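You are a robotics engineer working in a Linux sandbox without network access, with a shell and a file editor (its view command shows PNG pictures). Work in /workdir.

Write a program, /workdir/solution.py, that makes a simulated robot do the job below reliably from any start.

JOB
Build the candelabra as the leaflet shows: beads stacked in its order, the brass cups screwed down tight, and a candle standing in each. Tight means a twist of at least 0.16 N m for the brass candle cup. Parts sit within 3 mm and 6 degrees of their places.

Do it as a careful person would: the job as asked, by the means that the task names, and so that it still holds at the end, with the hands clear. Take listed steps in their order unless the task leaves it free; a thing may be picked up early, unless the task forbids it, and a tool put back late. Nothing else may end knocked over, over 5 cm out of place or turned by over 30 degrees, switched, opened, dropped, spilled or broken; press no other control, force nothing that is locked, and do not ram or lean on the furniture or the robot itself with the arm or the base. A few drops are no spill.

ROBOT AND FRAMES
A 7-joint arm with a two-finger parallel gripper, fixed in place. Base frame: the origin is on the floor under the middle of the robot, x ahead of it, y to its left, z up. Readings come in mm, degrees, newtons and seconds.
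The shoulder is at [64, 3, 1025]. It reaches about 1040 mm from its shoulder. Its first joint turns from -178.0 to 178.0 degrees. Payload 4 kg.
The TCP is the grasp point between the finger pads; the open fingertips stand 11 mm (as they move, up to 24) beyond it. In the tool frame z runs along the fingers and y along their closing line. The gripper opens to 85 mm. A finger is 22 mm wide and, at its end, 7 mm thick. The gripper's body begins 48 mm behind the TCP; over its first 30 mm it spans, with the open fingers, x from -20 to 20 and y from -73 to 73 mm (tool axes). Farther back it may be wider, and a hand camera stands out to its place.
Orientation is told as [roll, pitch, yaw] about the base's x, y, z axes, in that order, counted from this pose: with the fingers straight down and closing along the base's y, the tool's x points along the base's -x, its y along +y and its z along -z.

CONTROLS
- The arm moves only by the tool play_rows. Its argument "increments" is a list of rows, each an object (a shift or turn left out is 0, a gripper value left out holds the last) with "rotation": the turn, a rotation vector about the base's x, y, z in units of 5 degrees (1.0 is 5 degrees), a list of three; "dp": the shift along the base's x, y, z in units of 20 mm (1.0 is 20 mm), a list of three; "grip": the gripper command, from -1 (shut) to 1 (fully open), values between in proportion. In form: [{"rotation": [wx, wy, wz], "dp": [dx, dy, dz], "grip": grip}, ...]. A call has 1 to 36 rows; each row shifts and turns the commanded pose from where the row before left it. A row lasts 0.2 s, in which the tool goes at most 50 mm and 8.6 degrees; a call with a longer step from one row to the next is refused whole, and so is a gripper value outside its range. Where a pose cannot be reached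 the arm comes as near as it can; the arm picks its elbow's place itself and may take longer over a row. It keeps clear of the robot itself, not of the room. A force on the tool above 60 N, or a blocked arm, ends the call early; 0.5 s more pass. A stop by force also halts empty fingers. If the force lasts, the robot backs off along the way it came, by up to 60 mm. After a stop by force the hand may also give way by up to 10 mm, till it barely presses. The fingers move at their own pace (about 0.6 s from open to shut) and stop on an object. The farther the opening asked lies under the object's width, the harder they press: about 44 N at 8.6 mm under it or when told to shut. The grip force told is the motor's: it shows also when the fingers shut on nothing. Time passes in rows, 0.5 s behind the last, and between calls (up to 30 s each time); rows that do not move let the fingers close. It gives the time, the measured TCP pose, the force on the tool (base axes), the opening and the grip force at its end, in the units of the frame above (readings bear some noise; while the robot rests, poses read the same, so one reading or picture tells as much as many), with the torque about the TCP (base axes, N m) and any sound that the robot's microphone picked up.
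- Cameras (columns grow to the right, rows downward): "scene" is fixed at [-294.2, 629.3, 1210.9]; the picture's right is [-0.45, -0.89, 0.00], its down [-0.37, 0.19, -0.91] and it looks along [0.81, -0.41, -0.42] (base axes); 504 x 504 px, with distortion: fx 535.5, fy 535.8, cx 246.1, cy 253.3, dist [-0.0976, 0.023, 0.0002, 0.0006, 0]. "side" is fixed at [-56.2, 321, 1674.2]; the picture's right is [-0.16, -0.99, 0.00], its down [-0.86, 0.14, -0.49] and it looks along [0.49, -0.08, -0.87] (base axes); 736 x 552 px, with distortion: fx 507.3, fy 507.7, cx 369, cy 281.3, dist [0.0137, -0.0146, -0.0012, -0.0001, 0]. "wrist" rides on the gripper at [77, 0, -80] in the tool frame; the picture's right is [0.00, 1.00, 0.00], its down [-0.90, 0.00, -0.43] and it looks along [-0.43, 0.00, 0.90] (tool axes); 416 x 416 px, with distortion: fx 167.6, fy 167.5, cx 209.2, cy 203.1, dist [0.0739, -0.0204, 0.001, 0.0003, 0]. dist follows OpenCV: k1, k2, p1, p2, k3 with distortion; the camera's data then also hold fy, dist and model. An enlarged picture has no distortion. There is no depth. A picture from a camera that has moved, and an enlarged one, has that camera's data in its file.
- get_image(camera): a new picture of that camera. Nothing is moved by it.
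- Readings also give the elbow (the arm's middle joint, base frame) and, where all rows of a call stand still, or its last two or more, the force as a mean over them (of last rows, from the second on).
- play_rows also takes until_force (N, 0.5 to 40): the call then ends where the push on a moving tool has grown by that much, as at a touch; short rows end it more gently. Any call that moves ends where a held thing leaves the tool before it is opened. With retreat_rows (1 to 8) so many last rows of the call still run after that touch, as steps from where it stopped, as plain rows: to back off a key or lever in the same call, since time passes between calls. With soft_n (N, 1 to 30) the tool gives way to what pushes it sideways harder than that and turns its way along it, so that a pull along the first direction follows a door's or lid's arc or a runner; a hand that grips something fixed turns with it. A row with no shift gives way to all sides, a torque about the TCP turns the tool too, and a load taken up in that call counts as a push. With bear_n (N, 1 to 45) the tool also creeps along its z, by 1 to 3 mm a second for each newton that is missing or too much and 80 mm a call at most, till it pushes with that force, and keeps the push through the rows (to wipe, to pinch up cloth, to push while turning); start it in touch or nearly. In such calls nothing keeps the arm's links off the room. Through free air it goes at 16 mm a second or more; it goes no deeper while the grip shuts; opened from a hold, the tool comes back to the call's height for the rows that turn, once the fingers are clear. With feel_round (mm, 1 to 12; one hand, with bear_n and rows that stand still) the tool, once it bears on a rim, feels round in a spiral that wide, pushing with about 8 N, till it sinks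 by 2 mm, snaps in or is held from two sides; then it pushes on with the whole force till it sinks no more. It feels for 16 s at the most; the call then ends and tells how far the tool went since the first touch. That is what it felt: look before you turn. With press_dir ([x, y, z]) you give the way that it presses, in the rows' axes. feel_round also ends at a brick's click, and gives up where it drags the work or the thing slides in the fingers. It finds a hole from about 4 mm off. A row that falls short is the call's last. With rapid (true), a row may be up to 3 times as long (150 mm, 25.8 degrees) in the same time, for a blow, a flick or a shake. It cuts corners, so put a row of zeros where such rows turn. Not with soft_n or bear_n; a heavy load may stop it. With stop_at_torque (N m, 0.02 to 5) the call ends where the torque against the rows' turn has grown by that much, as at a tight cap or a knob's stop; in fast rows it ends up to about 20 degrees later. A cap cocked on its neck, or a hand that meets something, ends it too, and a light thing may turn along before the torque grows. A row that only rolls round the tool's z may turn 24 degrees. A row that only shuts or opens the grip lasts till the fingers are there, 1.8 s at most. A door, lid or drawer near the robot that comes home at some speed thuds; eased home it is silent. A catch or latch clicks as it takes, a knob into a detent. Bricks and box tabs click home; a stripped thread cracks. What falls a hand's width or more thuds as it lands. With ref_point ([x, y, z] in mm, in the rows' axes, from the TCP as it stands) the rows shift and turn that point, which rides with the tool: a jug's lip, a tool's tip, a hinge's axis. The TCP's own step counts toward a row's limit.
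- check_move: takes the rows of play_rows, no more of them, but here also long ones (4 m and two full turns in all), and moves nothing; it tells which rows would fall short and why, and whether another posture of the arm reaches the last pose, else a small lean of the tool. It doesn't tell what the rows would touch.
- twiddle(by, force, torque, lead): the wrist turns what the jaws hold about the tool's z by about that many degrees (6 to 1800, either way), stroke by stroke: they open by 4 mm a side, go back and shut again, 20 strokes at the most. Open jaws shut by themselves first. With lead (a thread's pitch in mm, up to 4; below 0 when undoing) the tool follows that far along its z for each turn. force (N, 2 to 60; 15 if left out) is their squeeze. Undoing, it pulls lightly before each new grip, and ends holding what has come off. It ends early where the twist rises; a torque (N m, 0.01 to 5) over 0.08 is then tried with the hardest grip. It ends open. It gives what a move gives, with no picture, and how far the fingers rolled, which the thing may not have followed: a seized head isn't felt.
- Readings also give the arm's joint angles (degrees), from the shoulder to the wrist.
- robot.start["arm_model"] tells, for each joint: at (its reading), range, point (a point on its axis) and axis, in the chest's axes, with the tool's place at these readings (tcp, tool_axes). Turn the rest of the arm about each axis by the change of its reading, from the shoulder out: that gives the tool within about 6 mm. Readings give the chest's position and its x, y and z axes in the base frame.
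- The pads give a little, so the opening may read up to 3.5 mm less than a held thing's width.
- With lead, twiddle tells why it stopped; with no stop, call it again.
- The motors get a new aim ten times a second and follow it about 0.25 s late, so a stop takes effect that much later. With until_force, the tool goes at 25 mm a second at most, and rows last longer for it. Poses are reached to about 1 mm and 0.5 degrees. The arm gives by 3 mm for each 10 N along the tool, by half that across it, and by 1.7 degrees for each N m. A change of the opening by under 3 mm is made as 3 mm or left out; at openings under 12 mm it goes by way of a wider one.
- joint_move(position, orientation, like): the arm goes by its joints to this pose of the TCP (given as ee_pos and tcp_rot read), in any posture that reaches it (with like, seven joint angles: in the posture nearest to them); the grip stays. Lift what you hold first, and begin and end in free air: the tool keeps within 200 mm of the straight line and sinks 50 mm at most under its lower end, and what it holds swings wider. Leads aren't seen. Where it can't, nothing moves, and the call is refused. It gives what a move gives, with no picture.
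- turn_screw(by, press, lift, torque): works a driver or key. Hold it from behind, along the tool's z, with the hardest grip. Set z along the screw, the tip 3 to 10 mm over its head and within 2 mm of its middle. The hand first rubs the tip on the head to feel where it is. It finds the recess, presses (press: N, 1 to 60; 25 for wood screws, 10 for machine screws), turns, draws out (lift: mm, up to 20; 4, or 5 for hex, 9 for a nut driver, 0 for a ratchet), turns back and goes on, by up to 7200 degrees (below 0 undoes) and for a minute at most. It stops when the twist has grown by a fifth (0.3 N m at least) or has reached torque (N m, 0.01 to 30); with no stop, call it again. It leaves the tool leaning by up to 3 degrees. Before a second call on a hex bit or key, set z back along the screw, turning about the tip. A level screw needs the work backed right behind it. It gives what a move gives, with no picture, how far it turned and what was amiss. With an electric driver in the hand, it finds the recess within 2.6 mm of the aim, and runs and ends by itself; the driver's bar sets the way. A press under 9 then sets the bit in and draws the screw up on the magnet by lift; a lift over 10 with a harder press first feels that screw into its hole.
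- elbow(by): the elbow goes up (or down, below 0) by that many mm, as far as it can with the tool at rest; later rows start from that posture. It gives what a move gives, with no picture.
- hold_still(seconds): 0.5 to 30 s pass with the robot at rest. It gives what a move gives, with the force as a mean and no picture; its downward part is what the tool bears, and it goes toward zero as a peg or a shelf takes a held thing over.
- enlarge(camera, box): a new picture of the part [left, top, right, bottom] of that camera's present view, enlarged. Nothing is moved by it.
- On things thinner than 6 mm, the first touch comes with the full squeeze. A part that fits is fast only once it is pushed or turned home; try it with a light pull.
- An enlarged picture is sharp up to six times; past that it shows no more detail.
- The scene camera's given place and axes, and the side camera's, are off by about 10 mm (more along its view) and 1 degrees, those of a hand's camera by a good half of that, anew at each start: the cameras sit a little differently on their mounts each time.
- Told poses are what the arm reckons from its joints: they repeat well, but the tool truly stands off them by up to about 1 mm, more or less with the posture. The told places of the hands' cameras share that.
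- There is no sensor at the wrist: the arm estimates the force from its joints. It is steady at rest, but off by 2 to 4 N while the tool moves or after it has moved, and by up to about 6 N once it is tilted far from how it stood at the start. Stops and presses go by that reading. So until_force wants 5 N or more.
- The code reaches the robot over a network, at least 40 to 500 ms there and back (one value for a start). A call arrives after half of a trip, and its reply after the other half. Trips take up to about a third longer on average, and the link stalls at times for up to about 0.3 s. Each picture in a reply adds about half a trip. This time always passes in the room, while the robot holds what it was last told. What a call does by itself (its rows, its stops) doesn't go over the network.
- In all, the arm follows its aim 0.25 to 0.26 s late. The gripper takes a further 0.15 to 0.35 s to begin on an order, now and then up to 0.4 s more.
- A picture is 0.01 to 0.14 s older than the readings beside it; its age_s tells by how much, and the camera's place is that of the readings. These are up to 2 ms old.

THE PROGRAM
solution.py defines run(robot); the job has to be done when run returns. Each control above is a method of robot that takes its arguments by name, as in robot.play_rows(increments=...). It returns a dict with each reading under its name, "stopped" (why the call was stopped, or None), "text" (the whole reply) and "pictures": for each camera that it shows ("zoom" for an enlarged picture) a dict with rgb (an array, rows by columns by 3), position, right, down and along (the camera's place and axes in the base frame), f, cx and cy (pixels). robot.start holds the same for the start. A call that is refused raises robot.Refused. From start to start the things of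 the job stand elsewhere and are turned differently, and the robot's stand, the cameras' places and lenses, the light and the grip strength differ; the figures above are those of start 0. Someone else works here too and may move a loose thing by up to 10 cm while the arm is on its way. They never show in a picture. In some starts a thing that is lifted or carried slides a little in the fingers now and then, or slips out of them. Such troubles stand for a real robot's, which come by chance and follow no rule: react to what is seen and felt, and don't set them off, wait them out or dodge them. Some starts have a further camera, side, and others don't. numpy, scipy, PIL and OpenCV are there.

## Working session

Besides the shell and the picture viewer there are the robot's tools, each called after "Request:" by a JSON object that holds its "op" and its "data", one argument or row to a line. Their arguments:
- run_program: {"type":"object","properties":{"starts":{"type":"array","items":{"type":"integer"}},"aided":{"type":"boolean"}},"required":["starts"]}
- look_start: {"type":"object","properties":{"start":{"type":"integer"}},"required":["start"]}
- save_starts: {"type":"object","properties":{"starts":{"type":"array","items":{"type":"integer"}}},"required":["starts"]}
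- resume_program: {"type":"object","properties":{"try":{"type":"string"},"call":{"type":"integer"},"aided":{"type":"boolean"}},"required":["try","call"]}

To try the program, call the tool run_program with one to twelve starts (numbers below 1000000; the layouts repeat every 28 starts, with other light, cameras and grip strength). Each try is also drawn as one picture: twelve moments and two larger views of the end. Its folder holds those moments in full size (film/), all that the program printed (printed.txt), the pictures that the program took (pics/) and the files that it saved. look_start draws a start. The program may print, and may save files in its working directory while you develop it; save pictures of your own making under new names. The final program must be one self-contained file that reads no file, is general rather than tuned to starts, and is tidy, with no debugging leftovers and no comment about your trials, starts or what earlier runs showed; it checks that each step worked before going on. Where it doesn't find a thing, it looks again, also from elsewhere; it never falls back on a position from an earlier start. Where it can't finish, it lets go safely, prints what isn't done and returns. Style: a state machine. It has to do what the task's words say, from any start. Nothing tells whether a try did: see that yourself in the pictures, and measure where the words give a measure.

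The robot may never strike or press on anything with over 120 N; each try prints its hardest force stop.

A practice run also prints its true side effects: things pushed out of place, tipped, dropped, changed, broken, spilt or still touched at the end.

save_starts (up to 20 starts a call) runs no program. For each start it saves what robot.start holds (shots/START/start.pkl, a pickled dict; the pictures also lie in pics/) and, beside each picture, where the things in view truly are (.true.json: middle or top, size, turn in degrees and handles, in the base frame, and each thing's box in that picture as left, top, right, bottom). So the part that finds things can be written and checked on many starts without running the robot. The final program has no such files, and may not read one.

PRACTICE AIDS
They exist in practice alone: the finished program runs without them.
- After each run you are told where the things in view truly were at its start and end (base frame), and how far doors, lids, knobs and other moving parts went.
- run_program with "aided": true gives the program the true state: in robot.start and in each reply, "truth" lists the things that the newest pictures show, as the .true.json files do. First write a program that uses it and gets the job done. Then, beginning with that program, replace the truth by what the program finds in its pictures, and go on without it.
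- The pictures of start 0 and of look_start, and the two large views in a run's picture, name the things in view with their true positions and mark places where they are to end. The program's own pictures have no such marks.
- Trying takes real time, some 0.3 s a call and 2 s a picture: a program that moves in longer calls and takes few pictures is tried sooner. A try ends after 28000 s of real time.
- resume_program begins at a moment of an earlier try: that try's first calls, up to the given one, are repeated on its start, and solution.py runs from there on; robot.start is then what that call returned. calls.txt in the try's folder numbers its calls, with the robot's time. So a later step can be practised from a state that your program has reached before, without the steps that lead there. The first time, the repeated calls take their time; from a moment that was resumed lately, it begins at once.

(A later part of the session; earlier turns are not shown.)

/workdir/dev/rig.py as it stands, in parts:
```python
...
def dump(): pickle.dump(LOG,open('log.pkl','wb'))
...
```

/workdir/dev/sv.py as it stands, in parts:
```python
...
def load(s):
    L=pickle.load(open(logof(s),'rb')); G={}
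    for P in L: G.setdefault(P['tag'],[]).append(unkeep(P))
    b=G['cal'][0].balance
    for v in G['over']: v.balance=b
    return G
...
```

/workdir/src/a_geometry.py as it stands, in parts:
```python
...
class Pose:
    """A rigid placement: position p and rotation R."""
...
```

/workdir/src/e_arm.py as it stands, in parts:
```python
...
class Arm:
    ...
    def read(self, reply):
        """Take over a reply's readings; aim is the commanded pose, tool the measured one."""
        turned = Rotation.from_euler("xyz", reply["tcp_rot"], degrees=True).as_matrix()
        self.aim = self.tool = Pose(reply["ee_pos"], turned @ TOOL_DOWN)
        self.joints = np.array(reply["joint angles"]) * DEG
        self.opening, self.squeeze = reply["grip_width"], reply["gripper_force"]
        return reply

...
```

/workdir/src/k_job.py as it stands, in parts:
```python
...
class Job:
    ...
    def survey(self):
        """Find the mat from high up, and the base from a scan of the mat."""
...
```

```bash
cd /workdir; cat > dev/hook.py <<'EOF'

# ======================= dev hook (appended to dev builds only)
import pickle, time, io, os, json, traceback, builtins
np.set_printoptions(precision=2,suppress=True,linewidth=200)
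_G=globals()
class _P(pickle.Pickler):
    def persistent_id(s,o):
        if isinstance(o,_Spy): return ('robot',)
        if isinstance(o,(type,Solid)):
            for k,v in _G.items():
                if v is o and (not isinstance(o,type) or o.__module__==Pose.__module__): return ('g',k)
        if isinstance(o,View):
            if not hasattr(o,'_id'): return None
            return ('view',o._id,o.pose.p,o.pose.R,o.balance)
class _U(pickle.Unpickler):
    robot=None; folder=None
    def persistent_load(s,i):
        if i[0]=='robot': return s.robot
        if i[0]=='g': return _G[i[1]]
        v=_loadview(i[1]); v.pose=Pose(i[2],i[3]); v.balance=i[4]; return v
def _loadview(path):
    u=_U(open(path,'rb')); v=u.load(); v.rgb=cv2.imdecode(v.rgb,1); v._id=path; return v
def _dump(o,path):
    with open(path,'wb') as f: _P(f).dump(o)
class _Spy:
    def __init__(s,robot): s._r=robot; s.start=robot.start; s.Refused=robot.Refused; s.n=0; s.last=robot.start; s.log=open('log.txt','w'); s.t=0; s.truth={}
    def __getattr__(s,n):
        f=getattr(s._r,n)
        def g(**k):
            try: r=f(**k)
            except s.Refused as e:
                s.log.write(f'REFUSED {n} {e}\n'); raise
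            s.n+=1; s.last=r; s.t=r.get('t',s.t)
            if 'ee_pos' in r:
                extra={a:b for a,b in r.items() if a not in ('text','pictures','truth','chest position','chest axes','elbow','joint angles',"joints allow a turn about the tool's z of",'ee_pos','tcp_rot','ft_force','moment','grip_width','gripper_force','t') and b is not None}
                extra={a[:30]:(b[:70] if isinstance(b,str) else b) for a,b in extra.items() if not a.startswith('stopped in')}
                s.log.write(f"#{s.n} {n} {len(k.get('increments',''))} t={r['t']} p={r['ee_pos']} r={r['tcp_rot']} F={r['ft_force']} M={r['moment']} w={r['grip_width']} g={r['gripper_force']} q={np.round(r['joint angles']).astype(int).tolist()} {extra or ''} { {a:b for a,b in k.items() if a!='increments'} or ''}\n"); s.log.flush()
            return r
        return g
def _hook(robot,resume=None):
    spy=_Spy(robot); os.makedirs('v',exist_ok=True); os.makedirs('s',exist_ok=True)
    pic=Arm.picture; tag=['']
    def picture(self,*a,**k):
        v=pic(self,*a,**k); v.tag=tag[0]; v.truth=spy.last.get('truth'); rgb=v.rgb; v.rgb=cv2.imencode('.png',rgb,[16,1])[1]
        path=os.path.abspath(f'v/{spy.n:04d}.pkl'); _dump(v,path); v.rgb=rgb; v._id=path; spy.log.write(f'#{spy.n} picture {tag[0]}\n'); return v
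    Arm.picture=picture
    if resume:
        u=_U(open(resume,'rb')); u.robot=spy; job,name,spy.n=u.load(); job.arm.robot=spy
        for k,v in RESUME_ATTRS.items():
            if not hasattr(job,k): setattr(job,k,v)
    else: job,name=Job(spy),None
    states=[n for n,f in vars(Job).items() if callable(f) and n in STATES]
    for n in states:
        def wrap_(n=n,f=getattr(Job,n)):
            def g(self):
                tag[0]=f'{n} {self.step.name if self.step else ""}'; _dump((self,n,spy.n),f's/{spy.n:04d}_{n}.pkl')
                spy.log.write(f'--- {n} {self.step} (call {spy.n}, t {spy.t})\n'); c=time.process_time()
                try: return f(self)
                except (Trouble,spy.Refused) as e: spy.log.write(f'!!! {e}\n'); print(f'[{spy.n}]',end=' '); raise
                finally: spy.log.write(f'    cpu {time.process_time()-c:.1f}\n')
            g.__name__=n; setattr(Job,n,g)
        wrap_()
    _G['note']=lambda *a:(spy.log.write('  . '+' '.join(str(np.round(x,2)) if isinstance(x,(float,np.floating,np.ndarray)) else str(x) for x in a)+'\n'),spy.log.flush())
    if resume:
        first=[getattr(job,name)]; survey=job.survey
        job.survey=lambda:first.pop() if first else survey()
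        job.survey.__name__='survey'
    if os.path.exists('/workdir/dev/extra.py'): exec(open('/workdir/dev/extra.py').read(),_G,dict(job=job,spy=spy))
    job.run(); print('t',spy.t,'calls',spy.n,'cpu %.0f'%time.process_time())
STATES='survey calibrate choose look search pick carry set_aside thread stand screw set_down let_go check recover inspect leave tighten reseat square_up'.split()
RESUME_ATTRS={}
def note(*a): pass
def run(robot):
    resume=None
    if 'arm_model' not in robot.start: resume=open('/workdir/dev/resume.txt').read().strip()
    _hook(robot,resume)
EOF
cat > mk.sh <<'EOF'
#!/bin/bash
# mk.sh dev|final
cd /workdir
if [ "$1" = final ]; then cat src/*.py | grep -v '^ *note(' > solution.py; else cat src/*.py dev/hook.py > solution.py; fi
python -m py_compile solution.py && wc -l solution.py
EOF
chmod +x mk.sh; ./mk.sh dev
```

```text
1929 solution.py
```

Request:
{"op": "run_program", "data": {
  "starts": [7],
  "aided": true
}}

```text
start 7: the program ran to its end; ended at 1270 s after 517 calls; force stops 0; side effects: none; picture: runs/020_start7/film.png
truly, at the start (base frame, mm): candelabra base middle [651.0, -33.0, 827.0], turned -90.0 degrees; teal cone bead middle [545.0, -140.0, 761.0], turned -175.0 degrees; yellow ball bead middle [730.0, -228.0, 763.0], turned 18.0 degrees; red disc bead middle [581.0, 189.0, 757.0], turned -50.0 degrees; purple hexagon bead middle [645.0, -390.0, 759.0], turned 71.0 degrees; pink ball bead middle [744.0, -29.0, 763.0], turned -91.0 degrees; green cube bead middle [432.0, -429.0, 762.0], turned -14.0 degrees; orange disc bead middle [658.0, 266.0, 757.0], turned 86.0 degrees; blue ball bead middle [653.0, 182.0, 763.0], turned -155.0 degrees; red cone bead middle [526.0, -374.0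, 761.0], turned 100.0 degrees; yellow cube bead middle [567.0, 97.0, 762.0], turned 158.0 degrees; blue disc bead middle [469.0, -298.0, 757.0], turned 107.0 degrees; white hexagon bead middle [633.0, 381.0, 755.0], turned -73.0 degrees; candle middle [491.0, -87.0, 805.0], turned -90.0 degrees; candle middle [491.0, -142.0, 805.0], turned -90.0 degrees; candle middle [491.0, -197.0, 805.0], turned -90.0 degrees
truly, at the end (base frame, mm): candelabra base middle [651.0, -32.0, 827.0], turned -90.0 degrees; teal cone bead middle [652.0, 68.0, 793.0], turned 166.0 degrees; yellow ball bead middle [652.0, 68.0, 819.0], turned 27.0 degrees; red disc bead middle [652.0, 68.0, 841.0], turned -45.0 degrees; purple hexagon bead middle [651.0, -32.0, 791.0], turned 92.0 degrees; pink ball bead middle [651.0, -33.0, 815.0], turned -102.0 degrees; green cube bead middle [652.0, -33.0, 842.0], turned -1.0 degrees; orange disc bead middle [651.0, -32.0, 863.0], turned 44.0 degrees; blue ball bead middle [651.0, -32.0, 885.0], turned -175.0 degrees; red cone bead middle [651.0, -133.0, 793.0], turned 153.0 degrees; yellow cube bead middle [651.0, -132.0, 818.0], turned 90.0 degrees; blue disc bead middle [651.0, -132.0, 839.0], turned 96.0 degrees; white hexagon bead middle [651.0, -132.0, 857.0], turned -150.0 degrees; candle middle [651.0, 68.0, 915.0], turned -45.0 degrees; candle middle [651.0, -132.0, 933.0], turned -61.0 degrees; candle middle [651.0, -32.0, 965.0], turned -62.0 degrees
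done: teal cone on the short rod
done: purple hexagon on the tall rod
done: red cone on the medium rod
done: yellow ball on the short rod
done: pink ball on the tall rod
done: yellow cube on the medium rod
done: red disc on the short rod
done: green cube on the tall rod
done: blue disc on the medium rod
done: orange disc on the tall rod
done: white hexagon on the medium rod
done: blue ball on the tall rod
done: cup on the short rod
done: cup on the medium rod
done: cup on the tall rod
done: candle on the short rod
done: candle on the medium rod
done: candle on the tall rod
The candelabra is built.
t 1269.4 calls 517 cpu 98
```

View /workdir/runs/020_start7/film.png

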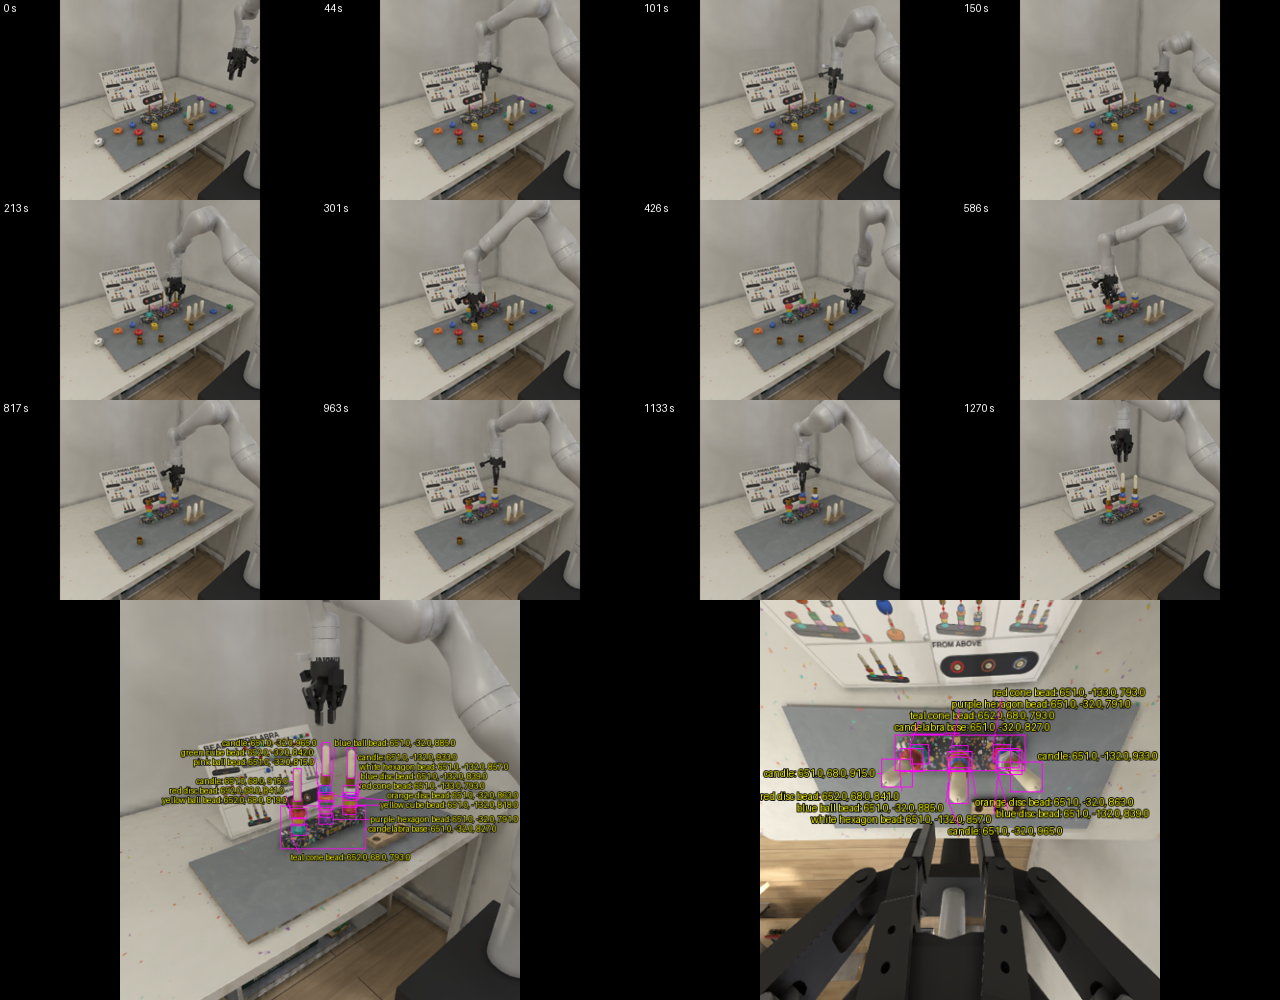

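```bash
cd /workdir; cp solution.py tmp/first_dev.py; sed -n '/--- choose None/,/--- choose purple/p' runs/020_start7/log.txt | cut -c1-230 | head -70
```

```text
--- choose None (call 41, t 68.7)
    cpu 0.0
--- look teal cone on the short rod (call 41, t 68.7)
#42 play_rows 4 t=95.8 p=[539.1, -126.7, 953.1] r=[-0.1, 0.0, -61.0] F=[-1.2, 0.9, 1.4] M=[-0.1, -0.2, 0.11] w=85.1 g=0.2 q=[-16, 30, -1, 84, 1, 66, 134]  
#43 picture look teal cone
#44 play_rows 14 t=100.9 p=[561.1, -181.1, 884.2] r=[-20.2, 0.2, -151.0] F=[-0.7, 1.3, 1.5] M=[-0.27, -0.26, -0.01] w=85.1 g=0.1 q=[-20, 51, 16, 62, -22, 87, 66]  
#45 picture look teal cone
    cpu 5.5
--- pick teal cone on the short rod (call 45, t 100.9)
#46 play_rows 7 t=112.2 p=[551.0, -139.3, 826.8] r=[0.3, -9.9, -163.0] F=[-0.9, 0.9, 1.3] M=[0.05, -0.13, 0.13] w=60.3 g=0.0 q=[2, 48, 27, 81, -15, 63, 43]  
#47 picture pick teal cone
#48 play_rows 1 t=113.7 p=[551.5, -138.2, 826.0] r=[0.3, -10.8, -162.5] F=[-1.1, 0.1, 0.4] M=[0.17, -0.14, 0.09] w=60.3 g=0.0 q=[2, 48, 27, 80, -15, 64, 43]  
#49 play_rows 13 t=117.2 p=[542.4, -140.9, 775.6] r=[0.3, -10.8, -162.5] F=[-0.7, 0.7, 1.5] M=[0.05, -0.05, 0.04] w=59.9 g=0.1 q=[1, 52, 25, 84, -16, 57, 44]  {'until_force': 9.0}
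#50 play_rows 1 t=119.1 p=[542.3, -141.1, 775.5] r=[0.3, -10.8, -162.5] F=[-0.4, 0.3, 1.6] M=[0.1, 0.01, 0.03] w=42.9 g=22.0 q=[1, 52, 25, 84, -16, 57, 44] {'mean force': [-0.47, 0.48, 1.55]} 
#51 play_rows 3 t=120.5 p=[542.5, -140.7, 810.0] r=[0.3, -10.7, -162.5] F=[-0.2, 0.2, -1.7] M=[0.06, 0.04, -0.02] w=42.9 g=21.7 q=[2, 48, 26, 83, -14, 61, 43]  
    cpu 3.5
--- carry teal cone on the short rod (call 51, t 120.5)
#52 play_rows 14 t=124.6 p=[649.2, 68.2, 901.8] r=[0.3, -9.9, 179.6] F=[-0.4, 0.3, 0.4] M=[0.07, -0.05, -0.01] w=42.9 g=21.6 q=[17, 55, 29, 50, -23, 90, 5]  
#53 picture carry teal cone
#54 picture carry teal cone
    cpu 0.7
--- thread teal cone on the short rod (call 54, t 124.6)
#55 play_rows 2 t=127.1 p=[648.4, 68.1, 885.2] r=[-0.1, -9.7, 179.7] F=[-0.8, -0.3, 0.0] M=[0.13, -0.14, -0.03] w=42.9 g=21.3 q=[17, 56, 29, 52, -23, 87, 6]  
#56 play_rows 1 t=128.1 p=[648.9, 68.0, 885.8] r=[-0.1, -9.6, 179.7] F=[-1.1, 0.0, 0.3] M=[0.09, -0.21, -0.03] w=42.9 g=22.0 q=[17, 55, 29, 52, -23, 87, 6]  
#57 play_rows 10 t=130.9 p=[649.1, 67.5, 875.6] r=[-0.1, -9.6, 179.7] F=[-1.1, 0.5, 0.6] M=[-0.04, -0.19, 0.07] w=42.9 g=21.7 q=[17, 56, 29, 53, -23, 86, 6]  {'until_force': 6.0}
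#58 play_rows 14 t=134.5 p=[648.3, 67.3, 809.1] r=[-0.1, -9.7, 179.7] F=[-0.8, 0.9, -0.3] M=[-0.11, -0.1, 0.11] w=42.9 g=21.9 q=[17, 60, 27, 57, -24, 78, 7]  {'until_force': 8.0}
    cpu 0.0
--- let_go teal cone on the short rod (call 58, t 134.5)
#59 play_rows 1 t=135.9 p=[648.5, 67.2, 809.1] r=[0.1, -9.8, -179.9] F=[-0.1, 0.0, 0.7] M=[0.05, 0.01, 0.17] w=55.1 g=0.0 q=[17, 60, 27, 57, -24, 78, 7] {'mean force': [-0.34, 0.29, 0.36]} 
#60 play_rows 4 t=137.8 p=[648.3, 67.6, 902.4] r=[0.1, -9.7, -179.9] F=[-0.6, 0.7, -1.5] M=[-0.09, 0.02, 0.04] w=55.1 g=0.1 q=[17, 55, 29, 50, -23, 90, 6]  
    cpu 0.0
--- check teal cone on the short rod (call 60, t 137.8)
#61 picture check teal cone
    cpu 0.0
--- choose teal cone on the short rod (call 61, t 137.8)
    cpu 0.0
--- look purple hexagon on the tall rod (call 61, t 137.8)
#62 play_rows 17 t=142.6 p=[638.2, -392.9, 885.2] r=[0.0, -0.2, -168.7] F=[-0.9, -0.1, 0.9] M=[0.09, -0.07, -0.01] w=85.1 g=0.0 q=[-29, 67, 26, 24, -24, 92, 51]  
#63 picture look purple hexagon
#64 play_rows 5 t=145.4 p=[564.2, -406.1, 853.7] r=[0.0, 37.6, -168.8] F=[-1.8, 0.2, 1.1] M=[0.27, -0.01, 0.0] w=85.1 g=0.1 q=[-59, 48, -8, 84, -46, 41, 99]  
#65 picture look purple hexagon
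    cpu 1.3
--- pick purple hexagon on the tall rod (call 65, t 145.4)
#66 play_rows 9 t=150.2 p=[643.6, -389.0, 826.6] r=[0.7, 1.2, 161.7] F=[-0.3, 1.4, 0.8] M=[-0.11, 0.01, 0.15] w=54.0 g=0.1 q=[-27, 67, 26, 35, -24, 80, 23]  
#67 picture pick purple hexagon
#68 play_rows 1 t=151.8 p=[643.8, -389.2, 827.4] r=[0.6, 1.3, 161.7] F=[-0.3, 1.5, 0.9] M=[-0.12, 0.02, 0.14] w=54.0 g=0.1 q=[-27, 67, 26, 35, -24, 80, 23]  
#69 play_rows 13 t=155.2 p=[644.8, -390.4, 776.8] r=[0.6, 1.3, 161.7] F=[-1.2, 1.0, 1.1] M=[-0.09, -0.18, 0.13] w=54.0 g=0.0 q=[-27, 70, 25, 38, -24, 74, 24]  {'until_force': 9.0}
#70 play_rows 1 t=157.1 p=[644.9, -390.5, 777.3] r=[0.6, 1.3, 161.7] F=[-1.1, 1.0, 1.1] M=[-0.1, -0.17, 0.12] w=38.1 g=22.2 q=[-27, 70, 25, 38, -24, 74, 24] {'mean force': [-1.08, 1.04, 1.12]} 
#71 play_rows 3 t=158.7 p=[644.9, -391.0, 811.9] r=[0.6, 1.3, 161.7] F=[-0.7, 0.7, 0.1] M=[-0.12, -0.06, 0.03] w=38.1 g=22.3 q=[-27, 68, 25, 35, -23, 78, 23]  
    cpu 0.5
--- carry purple hexagon on the tall rod (call 71, t 158.7)
#72 play_rows 16 t=162.9 p=[652.7, -31.8, 953.9] r=[0.2, 0.2, 179.7] F=[-1.5, -0.2, 1.0] M=[0.25, -0.2, 0.14] w=38.1 g=22.2 q=[8, 44, 25, 61, -17, 79, 14]  
#73 picture carry purple hexagon
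#74 picture carry purple hexagon
    cpu 0.4
--- thread purple hexagon on the tall rod (call 74, t 162.9)
#75 play_rows 2 t=165.3 p=[652.3, -32.1, 937.4] r=[0.2, 0.1, 179.8] F=[-1.6, -0.4, 1.2] M=[0.15, -0.25, 0.19] w=38.1 g=21.1 q=[8, 44, 25, 63, -17, 76, 14]  
#76 play_rows 1 t=166.3 p=[651.8, -31.9, 938.5] r=[0.1, 0.8, 179.8] F=[0.1, 0.7, -0.1] M=[0.06, -0.05, 0.08] w=38.1 g=21.7 q=[8, 44, 25, 64, -17, 75, 14]  
#77 play_rows 10 t=169.1 p=[651.9, -32.4, 927.5] r=[0.1, 0.8, 179.7] F=[-0.6, 0.3, 1.3] M=[0.13, -0.09, 0.16] w=38.1 g=22.2 q=[8, 44, 24, 65, -18, 73, 14]  {'until_force': 6.0}
#78 play_rows 14 t=172.8 p=[651.1, -32.3, 861.7] r=[-0.2, 0.5, -179.8] F=[-1.3, 0.2, 0.9] M=[0.05, -0.26, 0.03] w=38.1 g=21.3 q=[8, 48, 23, 70, -19, 65, 16]  {'until_force': 8.0}
    cpu 0.0
--- let_go purple hexagon on the tall rod (call 78, t 172.8)
#79 play_rows 1 t=174.2 p=[651.1, -32.3, 861.8] r=[0.0, 0.6, -179.9] F=[-1.2, 0.1, 1.4] M=[0.06, -0.2, 0.05] w=49.6 g=0.1 q=[8, 48, 23, 70, -19, 65, 16] {'mean force': [-1.19, 0.11, 1.27]} 
#80 play_rows 4 t=175.8 p=[650.7, -32.3, 953.9] r=[0.0, 0.6, -179.9] F=[-1.1, 0.6, -0.2] M=[-0.03, -0.19, 0.1] w=49.6 g=0.1 q=[8, 43, 25, 62, -18, 78, 14]  
    cpu 0.0
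--- check purple hexagon on the tall rod (call 80, t 175.8)
#81 picture check purple hexagon
    cpu 0.0
--- choose purple hexagon on the tall rod (call 81, t 175.8)
```

```bash
cd /workdir; ls -l --time-style=full-iso runs/020_start7/{solution.py,log.txt,film.png} runs/020_start7/s/0000* runs/019_start{0,1,2,3,10,11}/{solution.py,log.pkl} | awk '{print $7,$9}'; stat -c '%y %n' mk.sh; sed -n '/--- screw cup on the short/,/--- choose/p' runs/020_start7/log.txt | cut -c1-260 | grep -v "mean force" | cut -d' ' -f1-20,30-
```

```text
14:55:25.975512123 runs/019_start0/log.pkl
14:54:49.382906984 runs/019_start0/solution.py
14:55:22.433827344 runs/019_start1/log.pkl
14:54:44.375076952 runs/019_start1/solution.py
14:54:32.044489437 runs/019_start10/log.pkl
14:53:40.036002687 runs/019_start10/solution.py
14:55:03.268035846 runs/019_start11/log.pkl
14:54:12.388872789 runs/019_start11/solution.py
14:54:21.480657787 runs/019_start2/log.pkl
14:53:39.611021693 runs/019_start2/solution.py
14:54:54.964047383 runs/019_start3/log.pkl
14:54:06.719978347 runs/019_start3/solution.py
00:00:00.000000000 runs/020_start7/film.png
15:59:23.320188768 runs/020_start7/log.txt
15:28:25.424897618 runs/020_start7/s/0000_survey.pkl
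15:28:24.538249941 runs/020_start7/solution.py
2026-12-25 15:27:58.295073535 +0000 mk.sh
--- screw cup on the short rod (call 298, t 580.7)
#299 play_rows 2 t=583.4 p=[651.5, 67.8, 892.1] r=[0.0, 0.3, -90.6] F=[-1.2, 0.8, -0.4] M=[-0.13, -0.2, 0.19] w=28.9 g=22.1 q=[-11, 52,
#300 play_rows 9 t=585.7 p=[651.4, 67.4, 885.8] r=[0.0, 0.2, -90.6] F=[-1.0, 1.0, 0.9] M=[-0.05, -0.2, 0.15] w=28.9 g=22.2 q=[-11, 52, 7: the force on the tool changed by as much as was aske'} {'until_force': 6.
#302 play_rows 29 t=593.3 p=[651.4, 67.5, 885.0] r=[0.0, 0.3, 44.7] F=[-0.5, -0.3, -1.7] M=[0.04, -0.05, 0.12] w=28.9 g=21.5 q=[13, 47,
#304 play_rows 29 t=601.4 p=[651.7, 67.7, 885.7] r=[0.2, 0.5, -90.6] F=[-0.5, -0.7, 2.1] M=[0.21, -0.06, -0.01] w=40.3 g=0.1 q=[-11, 52,
#306 play_rows 29 t=606.5 p=[651.7, 67.5, 885.8] r=[-0.1, 0.4, -145.3] F=[-0.6, 1.1, 0.5] M=[-0.06, -0.11, 0.02] w=28.9 g=4.5 q=[-6, 49, 9: the torque grew by the amount asked; the commanded p'} {'stop_at_torque
#308 play_rows 7 t=610.2 p=[651.9, 67.5, 884.6] r=[-0.2, 0.0, -90.7] F=[0.0, 0.3, 0.2] M=[-0.09, 0.04, 0.11] w=39.6 g=0.1 q=[-10, 52,
#310 play_rows 36 t=619.7 p=[651.8, 67.8, 884.3] r=[-0.1, 0.3, -126.3] F=[1.3, 1.4, -0.6] M=[0.03, -0.1, 0.06] w=28.9 g=20.9 q=[-8, 50,
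#311 play_rows 9 t=622.3 p=[651.8, 67.7, 884.3] r=[-0.1, 0.4, -135.4] F=[2.6, 2.3, 0.0] M=[-0.12, -0.05, 0.08] w=28.9 g=21.9 q=[-7, 50,
#313 play_rows 6 t=625.6 p=[651.2, 67.3, 885.1] r=[0.1, 0.3, -90.7] F=[-0.7, 1.0, 0.4] M=[-0.17, -0.07, -0.02] w=40.3 g=0.1 q=[-11, 52,
#315 play_rows 29 t=633.7 p=[651.1, 67.3, 884.3] r=[0.1, 0.0, -122.2] F=[-1.1, 0.4, 0.1] M=[-0.05, -0.23, -0.02] w=28.5 g=4.4 q=[-8, 50, 6: the torque grew by the amount asked; the commanded p'} {'stop_at_torque
#317 play_rows 4 t=636.7 p=[651.6, 67.7, 884.8] r=[0.0, 0.2, -90.6] F=[-0.6, 0.1, -0.6] M=[0.09, -0.08, -0.06] w=40.3 g=0.1 q=[-11, 52,
#319 play_rows 36 t=646.2 p=[651.3, 67.7, 884.7] r=[0.0, 0.2, -126.5] F=[-0.8, 0.6, -0.4] M=[-0.05, -0.05, -0.05] w=28.9 g=21.3 q=[-7, 50,
#320 play_rows 9 t=648.8 p=[651.3, 67.7, 884.7] r=[0.0, 0.2, -135.6] F=[-1.3, 0.2, 1.5] M=[0.01, -0.19, 0.01] w=28.9 g=21.9 q=[-7, 50,
#322 play_rows 6 t=652.3 p=[650.9, 67.1, 883.8] r=[0.2, 0.2, -90.5] F=[-0.3, 1.2, 0.1] M=[-0.14, -0.11, -0.03] w=39.6 g=0.0 q=[-11, 52,
#324 play_rows 29 t=664.7 p=[651.4, 67.5, 883.5] r=[-0.1, 0.2, 44.5] F=[-0.4, 0.5, -2.1] M=[0.09, -0.09, 0.04] w=28.9 g=21.2 q=[14, 47,
#326 play_rows 29 t=673.5 p=[651.7, 67.3, 884.5] r=[0.0, 0.3, -90.6] F=[-0.3, -0.7, 0.9] M=[0.18, 0.09, 0.08] w=39.6 g=0.1 q=[-10, 52,
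#328 play_rows 29 t=682.9 p=[651.1, 67.6, 883.5] r=[-0.1, 0.1, 44.2] F=[-0.5, 0.4, 0.6] M=[-0.13, -0.17, -0.01] w=28.9 g=21.1 q=[14, 47,
#330 play_rows 29 t=691.7 p=[652.0, 67.1, 883.3] r=[0.0, 0.1, -90.2] F=[0.3, -0.2, 0.4] M=[0.05, 0.08, -0.01] w=40.3 g=0.1 q=[-10, 52,
#332 play_rows 29 t=706.5 p=[651.1, 67.5, 883.4] r=[-0.3, 0.0, 44.4] F=[-1.6, -0.3, 0.5] M=[0.07, -0.22, -0.08] w=28.9 g=4.9 q=[14, 47,
#334 play_rows 29 t=714.6 p=[652.0, 67.3, 882.6] r=[0.2, 0.2, -90.6] F=[-0.8, 0.3, 0.2] M=[0.04, -0.12, 0.0] w=39.6 g=0.0 q=[-11, 52,
#336 play_rows 29 t=730.6 p=[651.3, 67.4, 882.2] r=[-0.1, 0.3, 44.5] F=[-4.6, -1.3, 1.0] M=[0.07, -0.06, 0.01] w=28.9 g=21.2 q=[14, 47,
#338 play_rows 29 t=739.0 p=[652.2, 67.0, 881.5] r=[-0.1, 0.0, -90.8] F=[-0.1, 1.4, 0.1] M=[-0.24, 0.02, 0.02] w=40.3 g=0.1 q=[-10, 52,
#340 play_rows 29 t=750.4 p=[651.5, 66.8, 881.6] r=[-0.5, 0.4, 113.2] F=[-0.7, 0.8, 0.4] M=[-0.11, 0.06, -0.01] w=28.5 g=4.6 q=[6, 46, 22: the torque grew by the amount asked; the commanded '} {'stop_at_torque': 
#342 play_rows 20 t=756.6 p=[652.1, 67.3, 880.4] r=[0.2, 0.0, -90.4] F=[-1.3, 0.5, 0.7] M=[-0.02, -0.07, -0.02] w=40.3 g=0.2 q=[-10, 52,
#344 play_rows 36 t=763.9 p=[651.4, 67.1, 880.7] r=[0.1, 0.1, -104.4] F=[-1.3, -1.2, -0.6] M=[0.15, -0.11, -0.19] w=28.5 g=21.7 q=[-9, 51, 16: the torque grew by the amount asked; the commanded '} {'stop_at_torq
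    cpu 0.4
--- let_go cup on the short rod (call 344, t 763.9)
#346 play_rows 2 t=766.6 p=[650.8, 67.3, 929.4] r=[0.1, 0.1, -103.8] F=[0.5, -0.8, -0.1] M=[0.16, 0.1, -0.06] w=40.0 g=0.0 q=[-9, 48,
    cpu 0.0
--- check cup on the short rod (call 346, t 766.6)
#347 picture check cup
    cpu 0.0
--- choose cup on the short rod (call 347, t 766.6)
```

```bash
cd /workdir; awk '/^---/{s=$2; t=$NF; sub(/\)/,"",t); if(p!=""){T[p]+=t-pt;N[p]++}; p=s; pt=t} /cpu/{C[p]+=$2} END{for(k in T) print k,N[k],T[k],C[k]}' runs/020_start7/log.txt; sed -n '/--- look candle on the short/,/--- choose/p' runs/020_start7/log.txt | cut -c1-200
```

```text
calibrate 1 32.8 27.5
stand 3 28.2 0
carry 18 72.8 10.5
survey 1 35.9 1.1
inspect 1 0 0
check 18 0 0
let_go 18 53.2 0
choose 19 0 0
thread 12 110.2 0
pick 18 279 18.2
screw 3 511.3 1.1
look 18 144.4 37.5
--- look candle on the short rod (call 455, t 1153.5)
#456 play_rows 4 t=1156.5 p=[493.5, -75.5, 987.2] r=[-0.2, 0.1, -101.1] F=[-0.6, 0.3, 1.0] M=[0.03, -0.07, 0.05] w=85.1 g=0.0 q=[-12, 21, -2, 92, 1, 68, 88]  
#457 picture look candle
#458 play_rows 5 t=1159.0 p=[471.9, -187.2, 955.9] r=[0.5, 37.9, -100.7] F=[-0.4, -0.1, 1.3] M=[-0.3, -0.1, -0.12] w=85.1 g=0.1 q=[-48, 38, -5, 82, -28, 83, 132]  
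#459 picture look candle
    cpu 1.7
--- pick candle on the short rod (call 459, t 1159.0)
#460 play_rows 21 t=1167.2 p=[491.9, -87.5, 928.6] r=[-0.4, -0.1, 134.8] F=[-0.8, 0.0, -0.2] M=[0.03, -0.12, 0.03] w=38.1 g=0.0 q=[10, 26, 31, 99, -16, 59, -18]  
#461 picture pick candle
#462 play_rows 1 t=1168.7 p=[491.3, -86.6, 928.7] r=[0.1, 0.0, 134.8] F=[-0.3, 0.3, -0.2] M=[-0.04, -0.08, 0.06] w=38.1 g=0.0 q=[10, 26, 31, 99, -15, 59, -19]  
#463 play_rows 22 t=1173.9 p=[491.5, -87.0, 842.4] r=[0.2, -0.1, 134.7] F=[-0.4, 0.6, 2.0] M=[-0.01, -0.03, 0.09] w=38.1 g=0.0 q=[7, 34, 27, 105, -20, 46, -15]  {'until_force': 9.0}
#464 play_rows 1 t=1175.4 p=[491.8, -86.7, 842.9] r=[0.1, -0.1, 134.8] F=[-0.2, 0.8, 2.2] M=[0.02, -0.04, 0.1] w=21.8 g=21.8 q=[7, 34, 27, 105, -20, 46, -15] {'mean force': [-0.28, 0.73, 2.09]} 
#465 play_rows 3 t=1176.9 p=[491.3, -86.8, 877.9] r=[0.2, -0.1, 134.7] F=[-1.0, -0.4, -1.1] M=[0.09, -0.07, -0.11] w=21.8 g=21.7 q=[8, 30, 29, 103, -18, 51, -17]  
    cpu 0.6
--- carry candle on the short rod (call 465, t 1176.9)
#466 play_rows 12 t=1180.5 p=[651.4, 68.0, 992.8] r=[-0.3, 0.4, -179.9] F=[-0.5, 0.1, 0.8] M=[-0.05, -0.06, 0.1] w=21.8 g=21.7 q=[14, 42, 18, 55, -13, 84, 1]  
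#467 picture carry candle
#468 picture carry candle
    cpu 0.6
--- stand candle on the short rod (call 468, t 1180.5)
#469 play_rows 2 t=1182.8 p=[652.0, 68.2, 977.0] r=[0.1, 0.0, -179.9] F=[-1.3, 0.9, 0.4] M=[-0.14, -0.28, 0.11] w=21.8 g=21.7 q=[14, 43, 18, 56, -12, 82, 1]  
#470 play_rows 1 t=1183.8 p=[652.4, 67.9, 975.6] r=[-0.2, -0.4, 179.6] F=[-1.1, 1.0, 0.0] M=[-0.12, -0.21, 0.1] w=21.8 g=21.8 q=[14, 43, 18, 56, -13, 83, 1]  
#471 play_rows 11 t=1186.8 p=[652.3, 67.6, 964.3] r=[-0.2, -0.4, 179.6] F=[-0.8, 0.5, 0.9] M=[-0.02, -0.18, 0.07] w=21.8 g=22.2 q=[14, 44, 18, 58, -13, 81, 1]  {'until_force': 6.0}
#472 play_rows 10 t=1189.7 p=[652.0, 67.9, 952.7] r=[0.1, 0.1, -179.9] F=[-2.3, 0.3, 5.5] M=[-0.1, -0.14, 0.16] w=21.8 g=21.7 q=[15, 44, 18, 60, -12, 78, 1]  {'until_force': 7.0}
    cpu 0.0
--- let_go candle on the short rod (call 472, t 1189.7)
#473 play_rows 1 t=1191.5 p=[651.8, 68.0, 952.7] r=[0.1, 0.0, -179.9] F=[-0.9, 0.7, -0.1] M=[-0.1, -0.14, 0.17] w=32.9 g=0.0 q=[15, 44, 18, 60, -12, 78, 1] {'mean force': [-0.93, 0.74, 0.01]} 
#474 play_rows 4 t=1193.1 p=[651.3, 67.3, 1037.2] r=[0.2, 0.0, -179.9] F=[-1.0, 1.0, -0.5] M=[-0.04, -0.14, 0.02] w=32.9 g=0.1 q=[13, 42, 18, 47, -12, 92, 0]  
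    cpu 0.0
--- check candle on the short rod (call 474, t 1193.1)
#475 picture check candle
    cpu 0.0
--- choose candle on the short rod (call 475, t 1193.1)
```

```bash
cd /workdir; for c in medium tall; do sed -n "/--- screw cup on the $c/,/--- choose/p" runs/020_start7/log.txt | grep -v "mean force" | awk '{print $1,$3,$4,$7,$10,"Fz",$13,"Mz",$16,$17,$18,($0~/torque grew/?"STOP":"")}' | grep -v "w=40\|w=39"; done; grep -l "stop_at_torque\|twiddle" runs/*/printed.txt
```

```text
--- cup on rod t Fz  Mz    
#362 2 t=797.4 911.4] -105.5] Fz -0.5] Mz 0.1] w=28.9 g=22.3 
#363 1 t=798.5 911.1] -105.0] Fz -0.8] Mz 0.11] w=28.9 g=21.8 
#364 9 t=800.8 904.9] -105.0] Fz 0.3] Mz 0.06] w=28.9 g=21.8 
#366 29 t=809.2 904.2] 29.8] Fz -0.9] Mz 0.05] w=28.9 g=22.1 
#370 29 t=830.0 904.2] 29.7] Fz 0.6] Mz -0.05] w=28.9 g=5.3 
#374 29 t=850.9 903.4] 30.0] Fz 0.8] Mz -0.02] w=28.9 g=21.2 
#378 29 t=874.9 902.5] 30.0] Fz 0.7] Mz 0.06] w=28.9 g=4.5 
#382 29 t=900.2 901.8] 29.9] Fz 0.3] Mz 0.06] w=28.9 g=6.4 
#386 29 t=922.8 900.9] 29.9] Fz 1.4] Mz -0.01] w=28.9 g=21.0 
#390 29 t=943.1 900.8] 112.1] Fz 0.3] Mz 0.04] w=28.5 g=5.5 STOP
#394 36 t=960.6 900.0] -130.1] Fz 0.5] Mz -0.13] w=28.5 g=21.8 STOP
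cpu     Fz  Mz    
--- cup on rod t Fz  Mz    
cpu     Fz  Mz    
--- cup on rod t Fz  Mz    
#397 check cup   Fz  Mz    
cpu     Fz  Mz    
--- cup on rod t Fz  Mz    
--- cup on rod t Fz  Mz    
#411 2 t=991.0 944.4] -90.1] Fz -0.2] Mz -0.05] w=28.9 g=21.6 
#412 1 t=992.0 943.4] -90.1] Fz -0.9] Mz -0.06] w=28.9 g=22.0 
#413 9 t=994.7 937.4] -90.1] Fz 2.1] Mz -0.01] w=28.9 g=21.5 
#415 29 t=999.7 936.9] -172.5] Fz 0.9] Mz 0.12] w=28.9 g=22.3 STOP
#419 36 t=1016.0 936.5] -126.0] Fz 0.6] Mz 0.02] w=28.5 g=22.1 
#420 9 t=1018.6 936.5] -135.2] Fz 0.9] Mz 0.02] w=28.5 g=21.6 
#424 29 t=1036.5 936.8] 45.0] Fz 0.1] Mz 0.07] w=28.5 g=4.4 
#428 29 t=1057.6 936.2] 44.6] Fz 0.6] Mz 0.06] w=28.5 g=3.7 
#432 29 t=1074.2 935.5] 44.7] Fz 1.2] Mz 0.11] w=28.5 g=4.1 
#436 29 t=1094.8 934.9] 44.8] Fz 0.5] Mz 0.07] w=28.5 g=4.8 
#440 29 t=1116.2 933.7] 44.8] Fz 0.2] Mz 0.09] w=28.5 g=4.3 
#444 29 t=1132.8 933.5] 45.0] Fz 0.6] Mz 0.11] w=28.9 g=4.6 
#448 29 t=1143.5 932.9] -105.8] Fz 1.3] Mz -0.08] w=28.9 g=20.7 STOP
#452 36 t=1151.1 932.3] -96.6] Fz 0.0] Mz -0.11] w=28.5 g=22.0 STOP
cpu     Fz  Mz    
--- cup on rod t Fz  Mz    
cpu     Fz  Mz    
--- cup on rod t Fz  Mz    
#455 check cup   Fz  Mz    
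cpu     Fz  Mz    
--- cup on rod t Fz  Mz    
runs/010_start7/printed.txt
runs/011_start7/printed.txt
runs/012_start7/printed.txt
runs/014_start7/printed.txt
```

```bash
cd /workdir; tail -42 runs/014_start7/printed.txt | cut -c1-250; sed -n '/^def main/,$p' runs/014_start7/solution.py | head -50
```

```text
cup bottom -5.44957271719295 0.618992216673791
#41 play_rows t=291.2 p=[653.0, 70.5, 883.3] r=[-0.2, -14.9, -119.7] F=[-1.9, 0.2, -0.8] M=[0.17, -0.22, 0.13] w=40.0 g=0.1 {} {}
#42 play_rows t=292.2 p=[653.0, 70.6, 883.3] r=[-0.2, -15.0, -119.9] F=[-1.0, -0.5, -0.6] M=[0.26, -0.1, 0.01] w=40.0 g=0.0 {} {}
#43 play_rows t=293.7 p=[653.1, 70.8, 883.6] r=[0.3, -15.0, -120.0] F=[-1.9, 1.2, 1.0] M=[0.15, -0.18, 0.04] w=28.9 g=21.7 {'mean force': [-1.49, 0.34, 0.42]} {}
#44 play_rows t=297.5 p=[653.3, 64.9, 883.3] r=[0.0, -15.1, 119.9] F=[-0.3, 4.1, 1.3] M=[-0.15, -0.11, 0.0] w=28.9 g=22.0 {} {'stop_at_torque': 0.2}
#45 play_rows t=298.9 p=[653.2, 64.4, 883.0] r=[0.1, -15.1, 119.9] F=[-0.2, 0.0, 0.5] M=[0.08, -0.09, 0.03] w=40.3 g=0.1 {'mean force': [-0.53, 1.96, 0.71]} {}
#46 play_rows t=302.8 p=[653.3, 70.2, 882.9] r=[-0.1, -14.9, -120.0] F=[-0.3, 0.8, 0.3] M=[0.01, 0.06, 0.05] w=40.3 g=0.3 {} {}
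#47 play_rows t=303.9 p=[653.2, 70.1, 882.9] r=[-0.1, -14.9, -120.0] F=[0.0, 0.4, 0.4] M=[0.06, 0.1, 0.07] w=40.3 g=0.0 {} {}
#48 play_rows t=305.3 p=[652.9, 70.3, 882.9] r=[-0.1, -14.9, -120.0] F=[-1.1, 0.3, 0.2] M=[0.15, 0.17, 0.06] w=28.9 g=21.7 {'mean force': [-0.54, 0.35, 0.4]} {}
#49 play_rows t=309.1 p=[652.9, 65.3, 882.4] r=[-0.1, -15.3, 119.8] F=[-1.3, 3.5, 0.5] M=[-0.14, 0.0, 0.14] w=28.9 g=22.1 {} {'stop_at_torque': 0.2}
#50 play_rows t=310.5 p=[653.4, 64.6, 882.7] r=[-0.1, -15.3, 119.8] F=[-0.9, 0.2, -0.7] M=[0.04, -0.23, -0.01] w=40.3 g=0.1 {'mean force': [-0.82, 1.41, -0.16]} {}
#51 play_rows t=314.5 p=[653.4, 70.9, 883.0] r=[0.1, -14.8, -119.7] F=[0.2, -0.1, 0.3] M=[0.24, 0.03, -0.02] w=40.3 g=0.1 {} {}
#52 play_rows t=315.5 p=[653.3, 70.7, 882.5] r=[0.1, -14.8, -119.8] F=[0.1, 0.0, 0.5] M=[0.21, 0.02, 0.0] w=40.3 g=0.0 {} {}
#53 play_rows t=316.9 p=[653.2, 70.8, 881.6] r=[0.1, -14.8, -119.8] F=[-0.7, 0.4, 0.6] M=[0.23, 0.08, 0.02] w=28.5 g=22.4 {'mean force': [-0.26, 0.31, 0.43]} {}
#54 play_rows t=321.9 p=[653.5, 65.0, 881.4] r=[-0.1, -15.2, 120.2] F=[-1.4, 5.6, -0.2] M=[-0.27, -0.22, 0.02] w=28.5 g=21.3 {} {'stop_at_torque': 0.2}
#55 play_rows t=323.3 p=[653.6, 64.0, 882.2] r=[-0.1, -15.1, 119.9] F=[-0.9, -0.8, -0.3] M=[0.04, -0.19, -0.04] w=40.0 g=0.1 {'mean force': [-1.14, 2.57, -1.01]} {}
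cup bottom -6.871417729385939 0.6594595696007939
#57 play_rows t=327.7 p=[653.7, 70.3, 881.7] r=[0.0, -14.9, -119.8] F=[-0.3, 0.5, -0.8] M=[0.05, -0.07, 0.02] w=40.0 g=0.1 {} {}
#58 play_rows t=328.7 p=[653.6, 70.2, 881.4] r=[0.0, -14.9, -119.9] F=[-0.4, 0.4, -0.8] M=[0.04, -0.06, 0.0] w=40.0 g=0.1 {} {}
#59 play_rows t=330.2 p=[653.2, 70.6, 881.9] r=[-0.1, -14.9, -119.9] F=[-2.8, 1.5, 0.4] M=[0.07, -0.09, 0.09] w=28.9 g=21.7 {'mean force': [-1.63, 1.04, -0.13]} {}
#60 play_rows t=334.0 p=[652.9, 65.3, 881.2] r=[0.0, -15.4, 119.8] F=[-0.1, 3.5, 1.2] M=[0.04, -0.19, 0.15] w=28.9 g=21.8 {} {'stop_at_torque': 0.2}
#61 play_rows t=335.5 p=[653.1, 64.1, 881.9] r=[0.5, -15.2, 119.6] F=[-1.0, 0.8, 0.3] M=[-0.08, -0.27, -0.04] w=40.3 g=0.1 {'mean force': [-0.59, 1.54, -0.24]} {}
#62 play_rows t=340.1 p=[652.7, 69.8, 881.3] r=[0.2, -15.0, -120.1] F=[-0.9, 0.9, 0.2] M=[0.16, -0.02, 0.04] w=40.3 g=0.0 {} {}
#63 play_rows t=341.8 p=[653.7, 70.8, 881.6] r=[0.2, -15.0, -120.1] F=[-1.3, 1.9, -0.1] M=[-0.06, -0.1, 0.07] w=40.3 g=0.1 {} {}
#64 play_rows t=343.4 p=[652.8, 70.4, 881.8] r=[-0.1, -14.9, -120.0] F=[-1.2, 0.6, -0.1] M=[0.09, -0.06, 0.01] w=28.9 g=21.6 {'mean force': [-1.12, 0.94, -0.09]} {}
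#65 play_rows t=344.9 p=[653.5, 70.0, 881.7] r=[-0.1, -14.9, -133.7] F=[0.4, 0.2, 0.5] M=[0.2, -0.06, -0.14] w=28.9 g=21.8 {'stopped': 'stopped in row 3: the torque grew by the amount asked; the commanded p'} {'stop_at_torque': 0.2}
cup bottom -7.297134755895399 0.43224523427417666
#67 play_rows t=346.9 p=[653.5, 69.9, 881.7] r=[-0.1, -14.9, -133.3] F=[-0.5, -0.1, 0.6] M=[0.18, -0.02, -0.02] w=40.3 g=0.1 {'mean force': [-0.25, 0.13, 0.6]} {}
#68 play_rows t=348.4 p=[652.5, 71.0, 880.8] r=[0.0, -15.0, -113.3] F=[-0.6, 0.4, 0.5] M=[0.04, -0.11, -0.03] w=40.3 g=0.0 {} {}
#69 play_rows t=350.0 p=[652.7, 70.8, 880.5] r=[0.0, -15.0, -113.4] F=[-0.2, 0.4, 0.3] M=[0.02, -0.1, 0.02] w=28.9 g=21.6 {'mean force': [-0.43, 0.42, 0.41]} {}
#70 play_rows t=351.5 p=[652.8, 70.8, 880.4] r=[0.0, -15.0, -114.8] F=[-0.9, 0.0, -0.4] M=[0.09, -0.06, -0.04] w=28.9 g=21.4 {'stopped': 'stopped in row 3: the torque grew by the amount asked; the commanded p'} {'stop_at_torque': 0.25}
#71 hold_still t=352.8 p=[652.8, 70.8, 880.4] r=[0.0, -15.0, -114.8] F=[-0.8, 0.1, -0.4] M=[0.06, -0.1, 0.01] w=28.9 g=22.1 {'mean force': [-0.79, 0.06, -0.25]} {'seconds': 0.5}
#72 play_rows t=354.0 p=[652.8, 70.8, 880.5] r=[0.0, -15.0, -114.8] F=[-0.7, 0.0, -0.4] M=[0.08, -0.04, 0.03] w=40.3 g=0.0 {'mean force': [-0.69, 0.01, -0.38]} {}
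#74 play_rows t=355.7 p=[652.7, 71.2, 930.1] r=[0.0, -14.9, -114.8] F=[0.0, 1.3, -0.6] M=[-0.07, 0.07, -0.04] w=40.3 g=0.1 {} {}
#75 play_rows t=360.6 p=[652.7, 71.3, 930.5] r=[-0.1, -15.1, -94.5] F=[-0.8, 0.5, 0.3] M=[0.1, -0.07, 0.07] w=40.3 g=0.1 {} {'stop_at_torque': 0.05}
#76 play_rows t=365.8 p=[653.0, 70.4, 930.1] r=[0.1, -15.1, -114.5] F=[-0.8, -0.1, -0.6] M=[0.15, 0.09, 0.05] w=40.3 g=0.1 {} {'stop_at_torque': 0.05}
#77 play_rows t=371.1 p=[653.2, 70.7, 931.2] r=[0.0, -15.1, -94.6] F=[-0.3, 0.8, -0.4] M=[0.05, -0.03, 0.02] w=40.3 g=0.1 {} {'stop_at_torque': 0.1}
#78 play_rows t=376.3 p=[652.8, 70.2, 930.4] r=[0.1, -15.1, -114.6] F=[0.4, 1.5, -0.5] M=[-0.02, 0.15, -0.01] w=40.3 g=0.0 {} {'stop_at_torque': 0.1}
#79 play_rows t=381.3 p=[653.1, 70.7, 930.4] r=[0.0, -15.1, -94.9] F=[-1.5, 0.4, 1.0] M=[0.11, -0.14, 0.14] w=40.3 g=0.0 {} {'stop_at_torque': 0.15}
#80 play_rows t=386.1 p=[653.0, 70.5, 930.5] r=[0.1, -15.1, -114.7] F=[-0.4, 1.6, 0.7] M=[0.01, 0.02, 0.11] w=40.3 g=0.0 {} {'stop_at_torque': 0.15}
#81 play_rows t=390.9 p=[653.0, 71.4, 930.5] r=[0.0, -15.1, -94.6] F=[-0.8, 0.4, -0.4] M=[0.08, -0.06, 0.03] w=40.3 g=0.2 {} {'stop_at_torque': 0.2}
#82 play_rows t=396.9 p=[653.0, 70.9, 930.2] r=[0.2, -15.0, -114.7] F=[-0.4, 0.9, 0.1] M=[0.06, 0.05, 0.07] w=40.3 g=0.1 {} {'stop_at_torque': 0.2}
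def main(A):
    rod=np.array([651.6,67.6,856])
    def height():
        v=keep('tw',A.picture(rod,40))
        f2=best_fit(CUP,'brass',[Pose(rod+[0,0,13])],[v],lambda g:(Pose(rod),np.diag([20,20,0,1e6,1e6,0]))); print('cup bottom',f2.pose.p[2]-17-rod[2],f2.support)
    # first stroke coaxial
    lean=-15*DEG; depth=[-2.2]
    def pose(side,lean):
        R=tool_rotation(side,lean); return Pose(rod+[0,0,depth[0]+20]-R[:,2]*(fingertip(29)-11),R)
    P=[A.aim.nudged(np.r_[0,0,-1.25*k*8/360,0,0,-8*k*DEG]) for k in range(1,16)]
    A.play(P,stop_at_torque=.2); depth[0]-=.4
    A.jaws(40); height()
    for n in range(14):
        A.straight(pose(60*DEG,lean),opening=40)
        A.jaws(0); P=[]
        for k in range(15):
            depth[0]-=1.25*8/360; P.append(pose((60-8*(k+1))*DEG,lean))
        r=A.play(P,stop_at_torque=.2)
        if r:
            height()
            s=azimuth(A.tool.R[:,0])
            for t in (.25,):
                A.jaws(40); A.straight(pose(s+20*DEG,lean)); A.jaws(0)
                A.play([pose(s+(20-k)*DEG,lean) for k in range(1,30)],stop_at_torque=t)
                A.read(A.robot.hold_still(seconds=.5))
            break
        A.jaws(40)
        if n%3==0: height()
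        P=[pose((-60+8*(k+1))*DEG,lean) for k in range(15)]; A.play(P)
    A.jaws(40); outside(A,rod,'x')
    A.straight(A.aim.shifted([0,0,50]))
    for th in (.05,.1,.15,.2):
        for sg in (1,-1):
            A.play([A.aim.nudged(np.r_[0,0,0,0,0,sg*k*1*DEG]) for k in range(1,21)],stop_at_torque=th)
```

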